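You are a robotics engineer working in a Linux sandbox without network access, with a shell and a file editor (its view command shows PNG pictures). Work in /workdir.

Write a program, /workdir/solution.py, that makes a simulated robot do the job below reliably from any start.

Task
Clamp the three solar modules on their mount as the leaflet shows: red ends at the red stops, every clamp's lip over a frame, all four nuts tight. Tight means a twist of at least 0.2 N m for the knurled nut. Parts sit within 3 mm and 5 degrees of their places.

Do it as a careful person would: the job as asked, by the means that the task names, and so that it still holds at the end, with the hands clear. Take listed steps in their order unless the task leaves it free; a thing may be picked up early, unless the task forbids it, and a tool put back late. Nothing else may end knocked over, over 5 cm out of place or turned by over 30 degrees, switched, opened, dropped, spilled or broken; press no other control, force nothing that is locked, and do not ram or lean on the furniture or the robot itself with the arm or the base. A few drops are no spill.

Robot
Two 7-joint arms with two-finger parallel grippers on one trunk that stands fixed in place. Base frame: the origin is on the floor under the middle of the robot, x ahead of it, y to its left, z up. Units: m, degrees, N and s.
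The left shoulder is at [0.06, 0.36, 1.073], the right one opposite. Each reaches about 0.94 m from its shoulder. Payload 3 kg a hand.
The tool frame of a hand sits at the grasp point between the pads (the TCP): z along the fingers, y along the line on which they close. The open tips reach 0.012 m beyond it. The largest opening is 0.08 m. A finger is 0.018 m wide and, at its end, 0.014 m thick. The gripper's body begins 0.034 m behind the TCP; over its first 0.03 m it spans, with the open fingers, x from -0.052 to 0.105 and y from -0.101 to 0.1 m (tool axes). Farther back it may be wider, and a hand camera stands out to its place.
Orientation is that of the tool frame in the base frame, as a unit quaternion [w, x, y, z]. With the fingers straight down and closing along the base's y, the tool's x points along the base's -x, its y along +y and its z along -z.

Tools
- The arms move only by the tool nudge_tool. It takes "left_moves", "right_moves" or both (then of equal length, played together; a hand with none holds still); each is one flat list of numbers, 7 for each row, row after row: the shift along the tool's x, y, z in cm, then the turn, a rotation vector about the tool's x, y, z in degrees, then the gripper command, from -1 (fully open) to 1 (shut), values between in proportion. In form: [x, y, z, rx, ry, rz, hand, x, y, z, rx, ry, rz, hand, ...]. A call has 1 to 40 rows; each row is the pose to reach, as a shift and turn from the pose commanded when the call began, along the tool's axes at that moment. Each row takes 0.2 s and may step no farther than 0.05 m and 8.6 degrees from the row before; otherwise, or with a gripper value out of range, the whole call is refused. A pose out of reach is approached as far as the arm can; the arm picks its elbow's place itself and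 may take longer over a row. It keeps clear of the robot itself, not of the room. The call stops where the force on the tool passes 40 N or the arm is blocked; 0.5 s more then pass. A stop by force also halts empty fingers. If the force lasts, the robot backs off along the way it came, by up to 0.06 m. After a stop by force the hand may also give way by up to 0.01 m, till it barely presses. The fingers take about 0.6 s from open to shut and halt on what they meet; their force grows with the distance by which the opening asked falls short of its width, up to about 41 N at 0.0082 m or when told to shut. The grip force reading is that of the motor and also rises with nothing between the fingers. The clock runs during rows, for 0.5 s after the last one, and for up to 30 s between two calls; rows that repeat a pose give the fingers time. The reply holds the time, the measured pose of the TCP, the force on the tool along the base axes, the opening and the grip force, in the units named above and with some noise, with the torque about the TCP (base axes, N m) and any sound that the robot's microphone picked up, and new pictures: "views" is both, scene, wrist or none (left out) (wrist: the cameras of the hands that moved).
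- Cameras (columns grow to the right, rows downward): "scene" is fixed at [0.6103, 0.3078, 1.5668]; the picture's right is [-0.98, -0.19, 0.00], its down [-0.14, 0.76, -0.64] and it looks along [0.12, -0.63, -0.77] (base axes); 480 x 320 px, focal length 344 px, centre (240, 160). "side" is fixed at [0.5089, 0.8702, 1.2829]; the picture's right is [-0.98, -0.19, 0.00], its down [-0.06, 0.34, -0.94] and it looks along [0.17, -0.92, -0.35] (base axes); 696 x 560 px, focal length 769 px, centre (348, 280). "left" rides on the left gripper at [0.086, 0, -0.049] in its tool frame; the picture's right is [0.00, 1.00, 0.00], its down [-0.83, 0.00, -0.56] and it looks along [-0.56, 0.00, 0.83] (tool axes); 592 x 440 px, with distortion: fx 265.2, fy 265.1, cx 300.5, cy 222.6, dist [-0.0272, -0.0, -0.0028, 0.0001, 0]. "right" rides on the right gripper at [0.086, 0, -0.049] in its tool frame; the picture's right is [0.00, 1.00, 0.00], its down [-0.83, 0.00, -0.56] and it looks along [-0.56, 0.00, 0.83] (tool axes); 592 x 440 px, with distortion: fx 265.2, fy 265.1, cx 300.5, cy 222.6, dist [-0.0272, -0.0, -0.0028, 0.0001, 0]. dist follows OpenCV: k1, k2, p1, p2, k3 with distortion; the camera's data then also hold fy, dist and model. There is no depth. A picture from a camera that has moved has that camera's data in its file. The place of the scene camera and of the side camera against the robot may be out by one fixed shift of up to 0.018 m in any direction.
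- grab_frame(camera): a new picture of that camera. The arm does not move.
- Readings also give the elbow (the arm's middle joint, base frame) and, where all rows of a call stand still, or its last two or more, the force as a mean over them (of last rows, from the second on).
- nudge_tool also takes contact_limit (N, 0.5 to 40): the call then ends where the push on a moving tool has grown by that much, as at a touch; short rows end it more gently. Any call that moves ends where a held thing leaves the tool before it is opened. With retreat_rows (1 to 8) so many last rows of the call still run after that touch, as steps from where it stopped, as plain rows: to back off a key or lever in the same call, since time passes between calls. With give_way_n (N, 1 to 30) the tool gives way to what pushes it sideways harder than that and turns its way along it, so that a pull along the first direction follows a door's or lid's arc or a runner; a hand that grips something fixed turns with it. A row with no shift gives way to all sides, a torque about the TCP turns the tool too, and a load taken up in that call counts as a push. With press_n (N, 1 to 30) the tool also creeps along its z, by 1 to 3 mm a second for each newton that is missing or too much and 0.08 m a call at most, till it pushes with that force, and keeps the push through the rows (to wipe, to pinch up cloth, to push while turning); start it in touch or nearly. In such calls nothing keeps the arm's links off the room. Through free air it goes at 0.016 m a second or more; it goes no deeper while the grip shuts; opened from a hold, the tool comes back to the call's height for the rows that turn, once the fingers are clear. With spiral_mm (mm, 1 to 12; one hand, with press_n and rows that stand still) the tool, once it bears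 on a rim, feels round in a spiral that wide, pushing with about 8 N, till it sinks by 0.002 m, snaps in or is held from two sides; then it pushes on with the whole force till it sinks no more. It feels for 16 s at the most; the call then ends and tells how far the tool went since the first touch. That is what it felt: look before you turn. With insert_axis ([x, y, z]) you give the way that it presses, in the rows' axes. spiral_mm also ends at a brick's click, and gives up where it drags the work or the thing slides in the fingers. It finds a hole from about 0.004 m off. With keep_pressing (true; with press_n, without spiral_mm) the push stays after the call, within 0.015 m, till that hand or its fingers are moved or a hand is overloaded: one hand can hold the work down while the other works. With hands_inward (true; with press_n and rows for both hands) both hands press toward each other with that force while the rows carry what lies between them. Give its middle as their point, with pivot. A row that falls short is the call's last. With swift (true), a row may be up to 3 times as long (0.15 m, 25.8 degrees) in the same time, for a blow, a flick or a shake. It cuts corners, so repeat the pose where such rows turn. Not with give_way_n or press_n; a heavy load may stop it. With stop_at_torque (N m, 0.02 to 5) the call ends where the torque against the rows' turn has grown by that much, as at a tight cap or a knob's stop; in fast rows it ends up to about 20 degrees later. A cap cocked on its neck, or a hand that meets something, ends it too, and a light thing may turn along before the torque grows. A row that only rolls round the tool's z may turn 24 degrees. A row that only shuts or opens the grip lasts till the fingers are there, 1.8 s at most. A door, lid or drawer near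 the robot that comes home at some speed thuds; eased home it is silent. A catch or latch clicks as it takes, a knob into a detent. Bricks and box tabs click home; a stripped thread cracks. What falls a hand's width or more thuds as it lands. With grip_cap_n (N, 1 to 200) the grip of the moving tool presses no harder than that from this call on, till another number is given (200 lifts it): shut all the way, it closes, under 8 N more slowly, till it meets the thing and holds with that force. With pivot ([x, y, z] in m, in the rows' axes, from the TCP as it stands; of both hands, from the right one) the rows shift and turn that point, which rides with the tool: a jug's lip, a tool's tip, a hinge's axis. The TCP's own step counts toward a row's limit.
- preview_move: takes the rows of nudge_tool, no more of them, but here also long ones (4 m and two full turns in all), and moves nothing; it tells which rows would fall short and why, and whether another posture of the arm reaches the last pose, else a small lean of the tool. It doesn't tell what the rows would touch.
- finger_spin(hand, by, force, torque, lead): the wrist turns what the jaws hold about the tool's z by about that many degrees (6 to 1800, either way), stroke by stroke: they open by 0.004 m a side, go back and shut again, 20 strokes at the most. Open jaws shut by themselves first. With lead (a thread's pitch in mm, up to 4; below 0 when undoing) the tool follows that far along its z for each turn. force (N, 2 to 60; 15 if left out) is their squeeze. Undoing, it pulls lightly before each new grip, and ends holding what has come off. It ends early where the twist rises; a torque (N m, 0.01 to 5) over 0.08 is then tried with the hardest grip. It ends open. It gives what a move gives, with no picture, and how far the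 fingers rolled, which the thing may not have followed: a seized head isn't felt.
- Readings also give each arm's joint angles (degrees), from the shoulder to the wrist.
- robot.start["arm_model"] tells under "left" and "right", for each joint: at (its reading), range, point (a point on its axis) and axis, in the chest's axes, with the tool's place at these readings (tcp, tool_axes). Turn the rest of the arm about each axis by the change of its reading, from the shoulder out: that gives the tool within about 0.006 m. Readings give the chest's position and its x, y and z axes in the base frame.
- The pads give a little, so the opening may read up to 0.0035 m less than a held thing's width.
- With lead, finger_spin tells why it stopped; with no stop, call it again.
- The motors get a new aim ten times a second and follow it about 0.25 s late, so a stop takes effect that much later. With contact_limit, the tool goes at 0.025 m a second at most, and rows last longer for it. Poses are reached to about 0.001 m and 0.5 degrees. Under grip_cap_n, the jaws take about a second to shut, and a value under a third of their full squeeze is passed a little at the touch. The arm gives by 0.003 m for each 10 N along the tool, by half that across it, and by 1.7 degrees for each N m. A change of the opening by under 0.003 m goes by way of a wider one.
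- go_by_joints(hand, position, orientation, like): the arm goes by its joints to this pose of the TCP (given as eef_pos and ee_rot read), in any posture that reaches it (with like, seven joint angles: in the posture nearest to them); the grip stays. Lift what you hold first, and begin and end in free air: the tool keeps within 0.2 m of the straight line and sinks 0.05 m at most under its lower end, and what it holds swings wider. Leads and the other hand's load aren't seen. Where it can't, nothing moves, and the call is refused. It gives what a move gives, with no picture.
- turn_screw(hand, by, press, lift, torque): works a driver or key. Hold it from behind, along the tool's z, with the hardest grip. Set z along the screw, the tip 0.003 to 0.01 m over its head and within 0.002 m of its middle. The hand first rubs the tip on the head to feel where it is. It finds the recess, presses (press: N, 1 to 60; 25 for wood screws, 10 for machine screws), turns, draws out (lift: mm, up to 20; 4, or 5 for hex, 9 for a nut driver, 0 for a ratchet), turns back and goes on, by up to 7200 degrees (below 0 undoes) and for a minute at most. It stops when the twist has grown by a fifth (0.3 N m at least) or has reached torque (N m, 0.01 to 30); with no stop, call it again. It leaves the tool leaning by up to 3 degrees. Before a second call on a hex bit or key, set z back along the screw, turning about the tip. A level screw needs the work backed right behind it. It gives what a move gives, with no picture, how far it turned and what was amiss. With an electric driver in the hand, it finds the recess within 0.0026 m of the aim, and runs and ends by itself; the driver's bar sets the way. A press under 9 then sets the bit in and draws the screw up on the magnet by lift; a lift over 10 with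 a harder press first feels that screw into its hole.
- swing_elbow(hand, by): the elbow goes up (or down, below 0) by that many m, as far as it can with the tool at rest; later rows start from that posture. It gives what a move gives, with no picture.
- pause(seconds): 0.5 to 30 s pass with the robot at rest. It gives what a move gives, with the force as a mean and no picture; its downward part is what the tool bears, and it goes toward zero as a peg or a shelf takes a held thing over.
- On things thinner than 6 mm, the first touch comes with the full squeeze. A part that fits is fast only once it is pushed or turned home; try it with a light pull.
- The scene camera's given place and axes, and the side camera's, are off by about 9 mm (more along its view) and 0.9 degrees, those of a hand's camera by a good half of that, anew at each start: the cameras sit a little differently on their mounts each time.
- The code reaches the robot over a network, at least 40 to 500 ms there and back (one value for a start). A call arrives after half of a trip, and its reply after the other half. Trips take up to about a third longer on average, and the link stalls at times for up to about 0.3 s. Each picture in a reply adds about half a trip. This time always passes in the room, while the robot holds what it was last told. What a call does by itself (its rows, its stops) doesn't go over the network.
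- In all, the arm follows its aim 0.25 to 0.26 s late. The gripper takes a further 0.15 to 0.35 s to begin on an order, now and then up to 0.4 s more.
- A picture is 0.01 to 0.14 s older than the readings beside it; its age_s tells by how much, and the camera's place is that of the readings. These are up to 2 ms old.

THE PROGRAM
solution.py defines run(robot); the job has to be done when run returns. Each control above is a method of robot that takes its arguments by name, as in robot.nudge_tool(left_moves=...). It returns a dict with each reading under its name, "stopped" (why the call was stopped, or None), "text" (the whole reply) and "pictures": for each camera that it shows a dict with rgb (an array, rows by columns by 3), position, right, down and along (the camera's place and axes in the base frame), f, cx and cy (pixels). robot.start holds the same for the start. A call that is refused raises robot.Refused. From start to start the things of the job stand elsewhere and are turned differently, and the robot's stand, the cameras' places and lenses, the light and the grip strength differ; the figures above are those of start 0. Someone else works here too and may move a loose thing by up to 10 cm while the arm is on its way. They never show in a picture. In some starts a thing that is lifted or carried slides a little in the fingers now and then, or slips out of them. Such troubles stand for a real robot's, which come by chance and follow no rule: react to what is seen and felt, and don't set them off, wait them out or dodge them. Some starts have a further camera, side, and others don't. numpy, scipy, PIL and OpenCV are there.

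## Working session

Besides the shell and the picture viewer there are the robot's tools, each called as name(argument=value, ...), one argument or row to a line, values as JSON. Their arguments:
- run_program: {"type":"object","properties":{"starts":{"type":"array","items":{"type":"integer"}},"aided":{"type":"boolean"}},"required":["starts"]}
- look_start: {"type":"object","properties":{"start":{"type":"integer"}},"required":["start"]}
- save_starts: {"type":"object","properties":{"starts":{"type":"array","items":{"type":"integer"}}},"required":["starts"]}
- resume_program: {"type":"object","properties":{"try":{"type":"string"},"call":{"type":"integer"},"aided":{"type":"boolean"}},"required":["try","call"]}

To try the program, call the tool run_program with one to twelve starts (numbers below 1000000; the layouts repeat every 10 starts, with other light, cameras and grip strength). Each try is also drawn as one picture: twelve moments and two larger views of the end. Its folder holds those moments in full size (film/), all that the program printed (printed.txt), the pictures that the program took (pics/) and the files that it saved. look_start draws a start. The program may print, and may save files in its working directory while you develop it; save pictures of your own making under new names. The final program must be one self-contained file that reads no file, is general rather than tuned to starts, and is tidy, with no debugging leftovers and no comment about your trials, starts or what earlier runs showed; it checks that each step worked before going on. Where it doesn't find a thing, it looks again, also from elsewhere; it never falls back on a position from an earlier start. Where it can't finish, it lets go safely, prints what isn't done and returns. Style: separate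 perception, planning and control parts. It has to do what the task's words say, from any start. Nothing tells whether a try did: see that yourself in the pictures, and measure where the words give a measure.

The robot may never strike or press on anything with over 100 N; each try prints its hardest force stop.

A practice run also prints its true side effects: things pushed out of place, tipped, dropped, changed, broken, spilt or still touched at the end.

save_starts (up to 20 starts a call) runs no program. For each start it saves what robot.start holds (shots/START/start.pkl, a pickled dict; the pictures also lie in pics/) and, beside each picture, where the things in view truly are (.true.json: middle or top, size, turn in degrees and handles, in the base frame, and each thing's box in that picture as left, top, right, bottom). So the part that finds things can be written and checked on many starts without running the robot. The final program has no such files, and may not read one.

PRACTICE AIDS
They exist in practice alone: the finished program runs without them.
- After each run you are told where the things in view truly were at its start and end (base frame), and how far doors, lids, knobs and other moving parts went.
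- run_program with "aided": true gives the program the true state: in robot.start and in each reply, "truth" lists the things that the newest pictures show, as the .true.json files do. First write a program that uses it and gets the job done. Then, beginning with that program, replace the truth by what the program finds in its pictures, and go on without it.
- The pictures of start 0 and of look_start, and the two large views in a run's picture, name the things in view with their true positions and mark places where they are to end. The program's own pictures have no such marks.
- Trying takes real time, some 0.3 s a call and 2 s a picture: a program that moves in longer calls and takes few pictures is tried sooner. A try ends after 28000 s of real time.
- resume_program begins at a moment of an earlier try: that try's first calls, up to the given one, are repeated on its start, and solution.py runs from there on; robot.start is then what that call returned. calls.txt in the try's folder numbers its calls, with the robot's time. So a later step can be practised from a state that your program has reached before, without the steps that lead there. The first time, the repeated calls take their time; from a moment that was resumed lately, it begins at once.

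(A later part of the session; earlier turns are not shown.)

View /workdir/view/all_a.png

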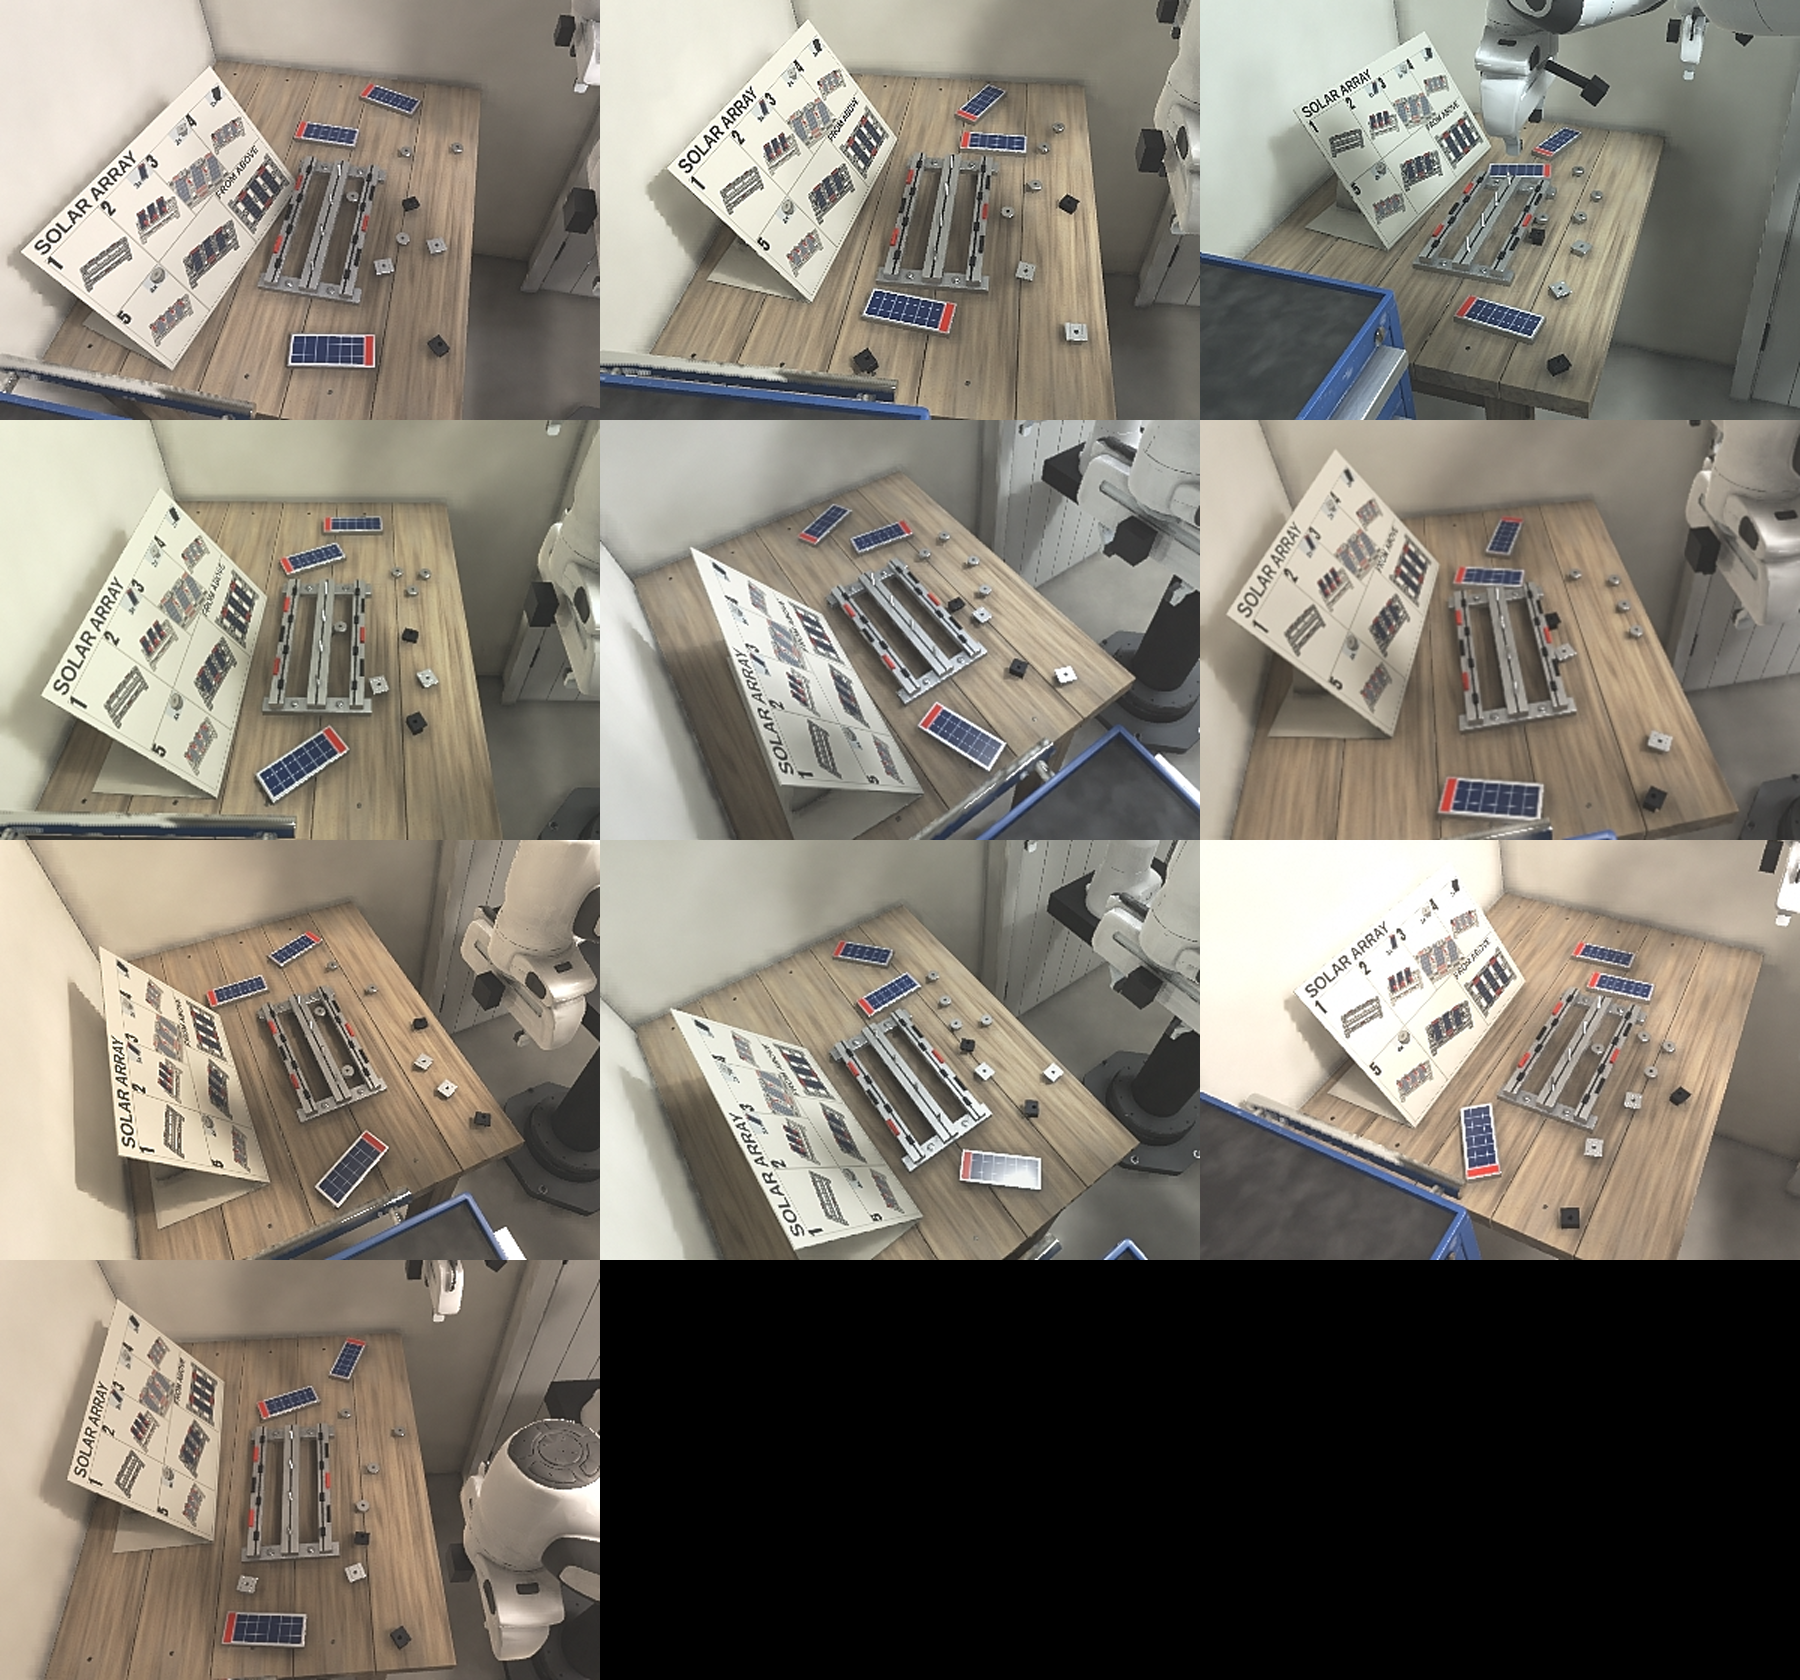

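```bash
cd /workdir; mkdir -p dev; cat > dev/base.py <<'EOF'
import numpy as np, cv2, pickle
from scipy.spatial.transform import Rotation as Rot
DOWN=np.diag([-1.,1.,-1.])
def Rz(d): return Rot.from_euler('z',d,degrees=True).as_matrix()
def Ry(d): return Rot.from_euler('y',d,degrees=True).as_matrix()
def Rx(d): return Rot.from_euler('x',d,degrees=True).as_matrix()
def q2R(q): return Rot.from_quat([q[1],q[2],q[3],q[0]]).as_matrix()
class Arm:
    def __init__(s,robot,side):
        s.r=robot;s.side=side;s.last=robot.start
        s.p=np.array(s.last[side+'_eef_pos']);s.R=q2R(s.last[side+'_ee_rot']);s.g=-1
        s.shots=[]
    def meas(s): return np.array(s.last[s.side+'_eef_pos']),q2R(s.last[s.side+'_ee_rot'])
    def go(s,p=None,R=None,g=None,step=0.04,hold=0,**kw):
        p=s.p if p is None else np.array(p,float);R=s.R if R is None else R
        if g is not None: s.g=g
        d=s.R.T@(p-s.p);rv=Rot.from_matrix(s.R.T@R).as_rotvec(degrees=True)
        n=int(max(1,np.ceil(np.linalg.norm(d)/step),np.ceil(np.linalg.norm(rv)/8)))
        rows=[]
        for i in list(range(1,n+1))+[n]*hold: rows+=list(d*100*i/n)+list(rv*i/n)+[s.g]
        s.last=s.r.nudge_tool(**{s.side+'_moves':[float(x) for x in rows]},**kw)
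        s.p,s.R=p,R
        mp,mR=s.meas()
        print('go',s.side,np.round(p,4),'err mm',np.round((mp-p)*1000,1),'deg',np.round(Rot.from_matrix(R.T@mR).as_rotvec(degrees=True),2),s.last['stopped'],s.last[s.side+'_joint angles'],'F',s.last[s.side+'_ft_force'],'o',s.last[s.side+'_opening'],'t',s.last['clock'])
        if s.last['stopped']: s.p,s.R=mp,mR
        return s.last
    def snap(s,name):
        r=s.r.grab_frame(camera=s.side)
        pic=r['pictures'][s.side]
        pickle.dump(dict(pic=pic,pose=s.meas(),truth=r.get('truth'),keys=list(r.keys()),text=r['text']),open(name+'.pkl','wb'))
        return pic
EOF
cat dev/base.py > solution.py; cat >> solution.py <<'EOF'
def run(robot):
    print(robot.start.keys()); print(robot.start.get('truth'))
    a=Arm(robot,'right'); l=Arm(robot,'left')
    l.go([0.45,0.15,1.12])
    a.go([0.72,-0.25,1.0]); a.snap('a')
    a.go([0.80,-0.25,0.98],Ry(-10)@DOWN); a.snap('b')
    a.go([0.85,-0.25,0.93],Ry(-20)@DOWN); a.snap('c')
    a.go([0.85,-0.15,0.93],Ry(-20)@DOWN); a.snap('c2')
    a.go([0.85,-0.32,0.93],Ry(-20)@DOWN); a.snap('c3')
    a.go([0.79,-0.25,0.90],DOWN); a.snap('d')
    a.go([0.77,-0.25,0.84],DOWN); a.snap('e')
    a.go([0.77,-0.17,0.83],DOWN); a.snap('f')
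    a.go([0.76,-0.31,0.83],DOWN); a.snap('g')
    a.go([0.636,-0.306,0.80],DOWN); a.snap('h')
    a.go([0.636,-0.306,0.78],Rz(40)@DOWN); a.snap('i')
    a.go([0.641,-0.22,0.785],DOWN); a.snap('j')
    a.go([0.577,-0.217,0.785],DOWN); a.snap('k')
    a.go([0.577,-0.217,0.785],Rz(60)@DOWN); a.snap('l')
    a.go([0.70,-0.55,0.9],DOWN); a.snap('m')
    a.go([0.724,-0.609,0.80],DOWN); a.snap('n')
    print(a.last['text'])
EOF
```

```text
(no output)
```

run_program(
  starts=[0],
  aided=true,
)

```text
start 0: the program ran to its end; ended at 36 s after 33 calls; force stops 1, the hardest at 40 N; side effects: none; picture: runs/003_start0/film.png
truly, at the start (base frame, m): solar module middle [0.726, 0.013, 0.747], turned 99.0 degrees; solar module middle [0.845, -0.468, 0.747], turned -91.0 degrees; solar module middle [0.724, -0.609, 0.747], turned -108.0 degrees; end clamp middle [0.557, -0.025, 0.749], turned 45.0 degrees; mid clamp middle [0.577, -0.217, 0.747], turned -155.0 degrees; mid clamp middle [0.667, -0.156, 0.747], turned -158.0 degrees; end clamp middle [0.636, -0.306, 0.749], turned 123.0 degrees; knurled nut middle [0.641, -0.22, 0.748], turned 105.0 degrees; knurled nut middle [0.664, -0.444, 0.748], turned 22.0 degrees; knurled nut middle [0.754, -0.301, 0.748], turned 36.0 degrees; knurled nut middle [0.556, -0.475, 0.748], turned -130.0 degrees
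truly, at the end (base frame, m): solar module middle [0.726, 0.013, 0.747], turned 99.0 degrees; solar module middle [0.845, -0.468, 0.747], turned -91.0 degrees; solar module middle [0.724, -0.609, 0.747], turned -108.0 degrees; end clamp middle [0.557, -0.025, 0.749], turned 45.0 degrees; mid clamp middle [0.577, -0.217, 0.747], turned -155.0 degrees; mid clamp middle [0.667, -0.156, 0.747], turned -158.0 degrees; end clamp middle [0.636, -0.306, 0.749], turned 123.0 degrees; knurled nut middle [0.641, -0.22, 0.748], turned 105.0 degrees; knurled nut middle [0.664, -0.444, 0.748], turned 22.0 degrees; knurled nut middle [0.754, -0.301, 0.748], turned 36.0 degrees; knurled nut middle [0.556, -0.475, 0.748], turned -130.0 degrees
4, 50.9, 11.5, 78.2, -11.7, 52.3, 21.0] F [1.1, 0.0, -1.0] o 0.0799 t 17.3
go right [ 0.76 -0.31  0.83] err mm [0.5 0.8 0.5] deg [0.11 0.11 0.  ] None [-6.0, 45.0, 12.2, 89.1, -11.9, 47.2, 10.9] F [0.0, 0.8, -0.1] o 0.0799 t 19.4
go right [ 0.636 -0.306  0.8  ] err mm [-1.4 -1.3  0.3] deg [ 0.11 -0.23  0.  ] None [-7.3, 31.1, 11.8, 120.5, -12.7, 29.3, 14.0] F [0.5, -0.5, -0.3] o 0.0799 t 21.4
go right [ 0.636 -0.306  0.78 ] err mm [0.  0.  0.6] deg [ 0.03  0.25 -0.35] None [-14.0, 35.2, 18.2, 118.7, -21.7, 29.4, -20.1] F [-0.2, -0.9, 0.0] o 0.0799 t 23.6
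go right [ 0.641 -0.22   0.785] err mm [-0.3  1.   1.3] deg [0.11 0.23 0.23] None [2.1, 35.4, 11.1, 115.2, -12.6, 30.7, 22.3] F [0.4, 0.3, 0.4] o 0.0799 t 25.8
go right [ 0.577 -0.217  0.785] err mm [0.3 0.  1.5] deg [ 0.   -0.11  0.  ] None [2.9, 28.5, 11.1, 128.6, -13.1, 23.8, 24.7] F [0.4, 0.1, -0.1] o 0.0799 t 27.4
go right [ 0.577 -0.217  0.785] err mm [-0.2 -0.1  0.2] deg [ 0.  0. -0.] None [-10.5, 31.1, 23.3, 127.5, -27.6, 26.1, -25.2] F [-0.1, 0.0, 0.7] o 0.0799 t 30.2
go right [ 0.7  -0.55  0.9 ] err mm [ 0.9  1.4 -2.7] deg [0.   0.11 0.23] None [-26.0, 32.7, 10.9, 99.2, -7.9, 48.9, -11.4] F [0.4, 0.9, 0.9] o 0.0799 t 33.4
go right [ 0.724 -0.609  0.8  ] err mm [-1.2  9.3  9. ] deg [ 0.23  0.11 -0.23] stopped in row 3 (right hand): the force on the tool passed its limit at 40 N (the readings are from after the stop); the commanded pose is now the measured one [-26.8, 47.3, 8.4, 88.0, -9.2, 45.5, -14.8] F [-0.3, 0.2, -0.2] o 0.0799 t 35.5
clock: 35.5
left_eef_pos: [0.4489, 0.1506, 1.1203]
left_ee_rot: [0.0, 0.0, 1.0, 0.0]
left_ft_force: [-0.6, -0.7, 0.8]
left_moment: [0.02, -0.03, 0.01]
left_opening: 0.08
left_finger_force: 0.0
left_joint angles: [35.6, -20.5, -6.6, 132.8, -2.5, 67.6, 30.4]
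left_elbow: [0.0393, 0.3893, 1.3962]
right_eef_pos: [0.7228, -0.5997, 0.809]
right_ee_rot: [-0.001, -0.002, 1.0, -0.002]
right_ft_force: [-0.3, 0.2, -0.2]
right_moment: [-0.02, -0.02, -0.01]
right_opening: 0.0799
right_finger_force: 0.0
right_joint angles: [-26.8, 47.3, 8.4, 88.0, -9.2, 45.5, -14.8]
right_elbow: [0.3223, -0.4794, 1.2276]
right joints allow a turn about the tool's z of: [160.0, -210.0]
chest position: [-0.0, -0.0002, 1.0729]
chest axes: [[1.0, -0.0001, 0.0001], [0.0001, 1.0, 0.0], [-0.0001, 0.0, 1.0]]
stops so far: 1, the hardest at 40 N
stopped in row 3 (right hand): the force on the tool passed its limit at 40 N (the readings are from after the stop); the commanded pose is now the measured one
```

```bash
cd /workdir; ls runs/003_start0 runs/003_start0/*/ | head -120; cat runs/003_start0/printed.txt | head -30; cat runs/003_start0/calls.txt | head
```

```text
runs/003_start0:
a.pkl
b.pkl
c.pkl
c2.pkl
c3.pkl
calls.txt
d.pkl
e.pkl
f.pkl
film
film.png
g.pkl
h.pkl
i.pkl
j.pkl
k.pkl
l.pkl
m.pkl
n.pkl
pics
printed.txt
solution.py

runs/003_start0/film/:
00_0s.png
01_6s.png
02_6s.png
03_12s.png
04_17s.png
05_17s.png
06_24s.png
07_24s.png
08_30s.png
09_36s.png
10_36s.png
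11_36s.png

runs/003_start0/pics/:
000_left.json
000_left.png
000_right.json
000_right.png
000_scene.json
000_scene.png
000_side.json
000_side.png
003_right.json
003_right.png
006_right.json
006_right.png
008_right.json
008_right.png
010_right.json
010_right.png
013_right.json
013_right.png
015_right.json
015_right.png
017_right.json
017_right.png
020_right.json
020_right.png
022_right.json
022_right.png
024_right.json
024_right.png
027_right.json
027_right.png
029_right.json
029_right.png
031_right.json
031_right.png
034_right.json
034_right.png
036_right.json
036_right.png
039_right.json
039_right.png
dict_keys(['stopped', 'text', 'clock', 'left_eef_pos', 'left_ee_rot', 'left_ft_force', 'left_moment', 'left_opening', 'left_finger_force', 'left_joint angles', 'left_elbow', 'right_eef_pos', 'right_ee_rot', 'right_ft_force', 'right_moment', 'right_opening', 'right_finger_force', 'right_joint angles', 'right_elbow', 'chest position', 'chest axes', 'truth', 'pictures', 'arm_model'])
[{'name': 'solar module', 'centre': [0.726, 0.013, 0.747], 'size': [0.055, 0.14, 0.014], 'yaw': 99.0, 'tilt': 0, 'foot_top_z': [0.74, 0.754]}, {'name': 'solar module', 'centre': [0.845, -0.468, 0.747], 'size': [0.055, 0.14, 0.014], 'yaw': -91.0, 'tilt': 0, 'foot_top_z': [0.74, 0.754]}, {'name': 'solar module', 'centre': [0.724, -0.609, 0.747], 'size': [0.055, 0.14, 0.014], 'yaw': -108.0, 'tilt': 0, 'foot_top_z': [0.74, 0.754]}, {'name': 'end clamp', 'centre': [0.557, -0.025, 0.749], 'size': [0.025, 0.028, 0.018], 'yaw': 45.0, 'tilt': 0, 'foot_top_z': [0.74, 0.758]}, {'name': 'mid clamp', 'centre': [0.577, -0.217, 0.747], 'size': [0.032, 0.028, 0.015], 'yaw': -155.0, 'tilt': 0, 'foot_top_z': [0.74, 0.755]}, {'name': 'mid clamp', 'centre': [0.667, -0.156, 0.747], 'size': [0.032, 0.028, 0.015], 'yaw':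 -158.0, 'tilt': 0, 'foot_top_z': [0.74, 0.755]}, {'name': 'end clamp', 'centre': [0.636, -0.306, 0.749], 'size': [0.025, 0.028, 0.018], 'yaw': 123.0, 'tilt': 0, 'foot_top_z': [0.74, 0.758]}, {'name': 'knurled nut', 'centre': [0.641, -0.22, 0.748], 'size': [0.025, 0.025, 0.017], 'yaw': 105.0, 'tilt': 0, 'foot_top_z': [0.74, 0.757]}, {'name': 'knurled nut', 'centre': [0.664, -0.444, 0.748], 'size': [0.025, 0.025, 0.017], 'yaw': 22.0, 'tilt': 0, 'foot_top_z': [0.74, 0.757]}, {'name': 'knurled nut', 'centre': [0.754, -0.301, 0.748], 'size': [0.025, 0.025, 0.017], 'yaw': 36.0, 'tilt': 0, 'foot_top_z': [0.74, 0.757]}, {'name': 'knurled nut', 'centre': [0.556, -0.475, 0.748], 'size': [0.025, 0.025, 0.017], 'yaw': -130.0, 'tilt': 0, 'foot_top_z': [0.74, 0.757]}]
go left [0.45 0.15 1.12] err mm [-1.9  1.3  0.4] deg [0.23 0.   0.11] None [35.7, -20.8, -6.8, 133.1, -2.4, 67.5, 30.2] F [0.4, -0.5, -1.7] o 0.08 t 1.7
go right [ 0.72 -0.25  1.  ] err mm [0.3 0.1 0.3] deg [0.11 0.23 0.  ] None [-2.5, 25.5, 14.1, 94.6, -7.0, 61.0, 13.7] F [-0.6, -0.5, 0.2] o 0.0799 t 4.5
go right [ 0.8  -0.25  0.98] err mm [ 0.8  1.  -1.6] deg [-0.1   0.36  0.12] None [-0.4, 36.4, 11.9, 82.8, -10.6, 52.2, 14.5] F [-0.2, 0.0, 0.8] o 0.0799 t 6.3
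go right [ 0.85 -0.25  0.93] err mm [ 0.5  0.6 -0.2] deg [-0.09  0.08  0.13] None [1.3, 45.1, 9.1, 78.8, -14.2, 37.4, 16.6] F [0.4, 1.1, 0.7] o 0.0799 t 7.9
go right [ 0.85 -0.15  0.93] err mm [-1.4  0.8  0.2] deg [-0.09  0.08  0.13] None [10.4, 49.1, 7.5, 71.3, -15.9, 41.4, 24.7] F [-0.4, -0.7, 0.8] o 0.0799 t 9.8
go right [ 0.85 -0.32  0.93] err mm [-1.5  0.8 -0.1] deg [-0.23 -0.04  0.04] None [-5.7, 43.4, 11.0, 82.3, -13.3, 35.4, 10.6] F [0.3, -0.3, 0.6] o 0.0799 t 12.1
go right [ 0.79 -0.25  0.9 ] err mm [1.5 0.5 0.1] deg [0.23 0.   0.  ] None [-0.2, 45.7, 12.3, 76.5, -10.6, 58.9, 14.0] F [0.4, 0.1, 0.8] o 0.0799 t 13.8
go right [ 0.77 -0.25  0.84] err mm [ 1.7  0.5 -0.1] deg [0.23 0.   0.11] None [-0.2, 47.1, 11.5, 83.5, -11.2, 50.5, 15.0] F [0.5, 0.6, 0.9] o 0.0799 t 15.4
go right [ 0.77 -0.17  0.83] err mm [-0.1 -1.   0. ] deg [0.46 0.11 0.11] None [6.4, 50.9, 11.5, 78.2, -11.7, 52.3, 21.0] F [1.1, 0.0, -1.0] o 0.0799 t 17.3
go right [ 0.76 -0.31  0.83] err mm [0.5 0.8 0.5] deg [0.11 0.11 0.  ] None [-6.0, 45.0, 12.2, 89.1, -11.9, 47.2, 10.9] F [0.0, 0.8, -0.1] o 0.0799 t 19.4
go right [ 0.636 -0.306  0.8  ] err mm [-1.4 -1.3  0.3] deg [ 0.11 -0.23  0.  ] None [-7.3, 31.1, 11.8, 120.5, -12.7, 29.3, 14.0] F [0.5, -0.5, -0.3] o 0.0799 t 21.4
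go right [ 0.636 -0.306  0.78 ] err mm [0.  0.  0.6] deg [ 0.03  0.25 -0.35] None [-14.0, 35.2, 18.2, 118.7, -21.7, 29.4, -20.1] F [-0.2, -0.9, 0.0] o 0.0799 t 23.6
go right [ 0.641 -0.22   0.785] err mm [-0.3  1.   1.3] deg [0.11 0.23 0.23] None [2.1, 35.4, 11.1, 115.2, -12.6, 30.7, 22.3] F [0.4, 0.3, 0.4] o 0.0799 t 25.8
go right [ 0.577 -0.217  0.785] err mm [0.3 0.  1.5] deg [ 0.   -0.11  0.  ] None [2.9, 28.5, 11.1, 128.6, -13.1, 23.8, 24.7] F [0.4, 0.1, -0.1] o 0.0799 t 27.4
go right [ 0.577 -0.217  0.785] err mm [-0.2 -0.1  0.2] deg [ 0.  0. -0.] None [-10.5, 31.1, 23.3, 127.5, -27.6, 26.1, -25.2] F [-0.1, 0.0, 0.7] o 0.0799 t 30.2
go right [ 0.7  -0.55  0.9 ] err mm [ 0.9  1.4 -2.7] deg [0.   0.11 0.23] None [-26.0, 32.7, 10.9, 99.2, -7.9, 48.9, -11.4] F [0.4, 0.9, 0.9] o 0.0799 t 33.4
go right [ 0.724 -0.609  0.8  ] err mm [-1.2  9.3  9. ] deg [ 0.23  0.11 -0.23] stopped in row 3 (right hand): the force on the tool passed its limit at 40 N (the readings are from after the stop); the commanded pose is now the measured one [-26.8, 47.3, 8.4, 88.0, -9.2, 45.5, -14.8] F [-0.3, 0.2, -0.2] o 0.0799 t 35.5
clock: 35.5
left_eef_pos: [0.4489, 0.1506, 1.1203]
left_ee_rot: [0.0, 0.0, 1.0, 0.0]
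left_ft_force: [-0.6, -0.7, 0.8]
left_moment: [0.02, -0.03, 0.01]
left_opening: 0.08
left_finger_force: 0.0
left_joint angles: [35.6, -20.5, -6.6, 132.8, -2.5, 67.6, 30.4]
left_elbow: [0.0393, 0.3893, 1.3962]
right_eef_pos: [0.7228, -0.5997, 0.809]
right_ee_rot: [-0.001, -0.002, 1.0, -0.002]
1 1.7 s nudge_tool
2 4.5 s nudge_tool
3 4.8 s grab_frame
4 6.3 s nudge_tool
5 6.6 s grab_frame
6 7.9 s nudge_tool
7 8.2 s grab_frame
8 9.8 s nudge_tool
9 10.1 s grab_frame
10 12.1 s nudge_tool
```

View /workdir/runs/003_start0/film.png

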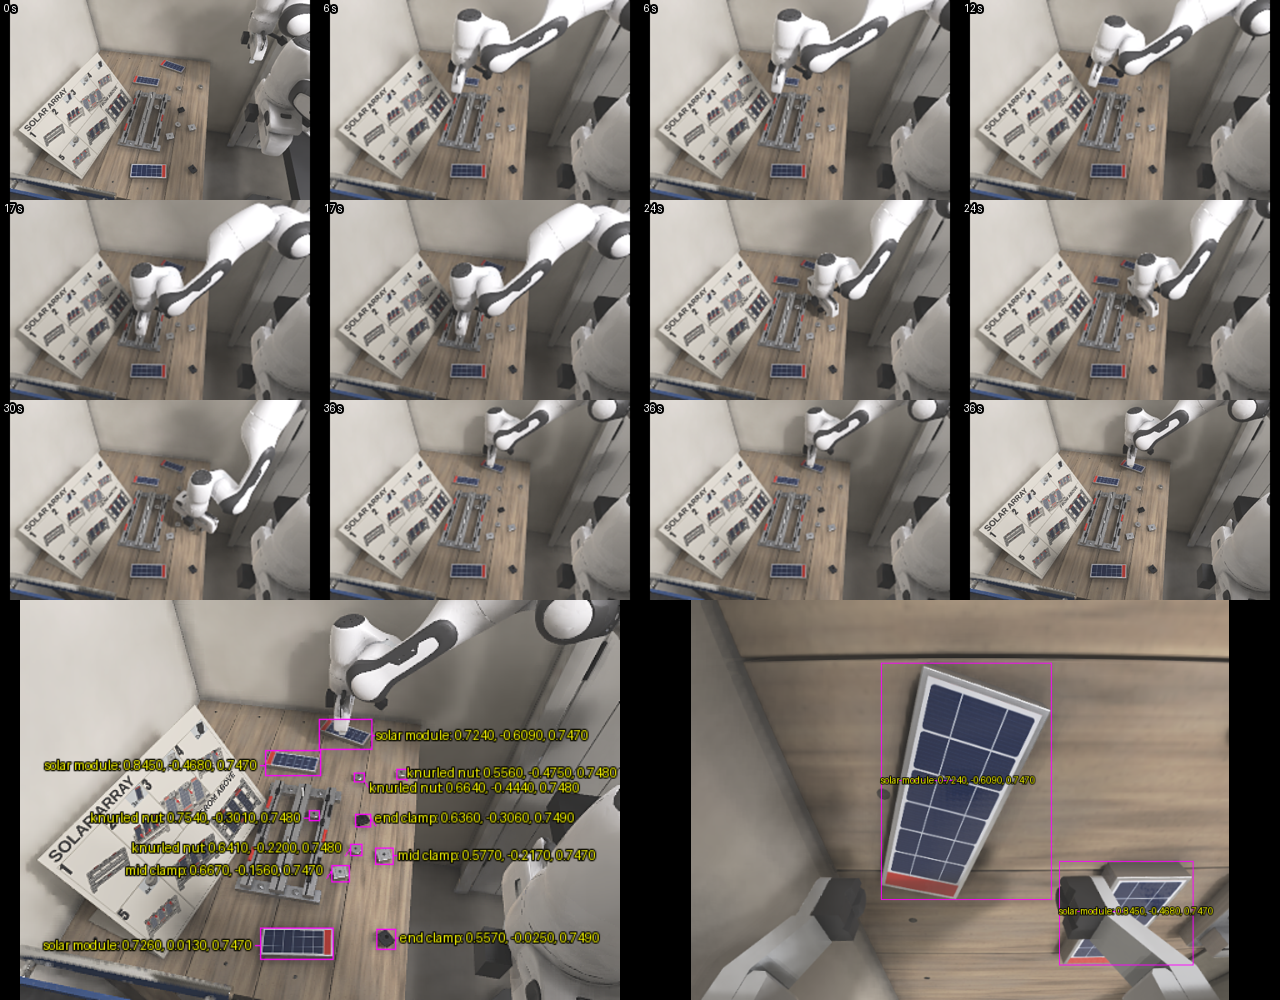

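```bash
cd /workdir; cat > dev/show.py <<'EOF'
import sys,pickle,cv2,numpy as np
out=sys.argv[1]; sc=float(sys.argv[2]); nc=int(sys.argv[3])
ims=[]
for f in sys.argv[4:]:
    if f.endswith('.pkl'):
        im=pickle.load(open(f,'rb'))['pic']['rgb'][:,:,::-1]
    else: im=cv2.imread(f)
    if im.shape[:2]==(440,592): im=im[::-1,::-1]
    im=cv2.resize(np.ascontiguousarray(im),None,fx=sc,fy=sc,interpolation=cv2.INTER_CUBIC)
    cv2.putText(im,f.split('/')[-1],(5,18),0,0.6,(0,255,255),2)
    ims.append(im)
while len(ims)%nc: ims.append(ims[0]*0)
cv2.imwrite(out,np.vstack([np.hstack(ims[i:i+nc]) for i in range(0,len(ims),nc)]))
EOF
R=runs/003_start0; python3 dev/show.py view/a.png 1.6 2 $R/b.pkl $R/c.pkl $R/c2.pkl $R/c3.pkl;  python3 dev/show.py view/b.png 1.6 2 $R/d.pkl $R/e.pkl $R/f.pkl $R/g.pkl;  python3 dev/show.py view/c.png 1.5 2 $R/h.pkl $R/i.pkl $R/j.pkl $R/k.pkl $R/l.pkl $R/m.pkl
```

```text
(no output)
```

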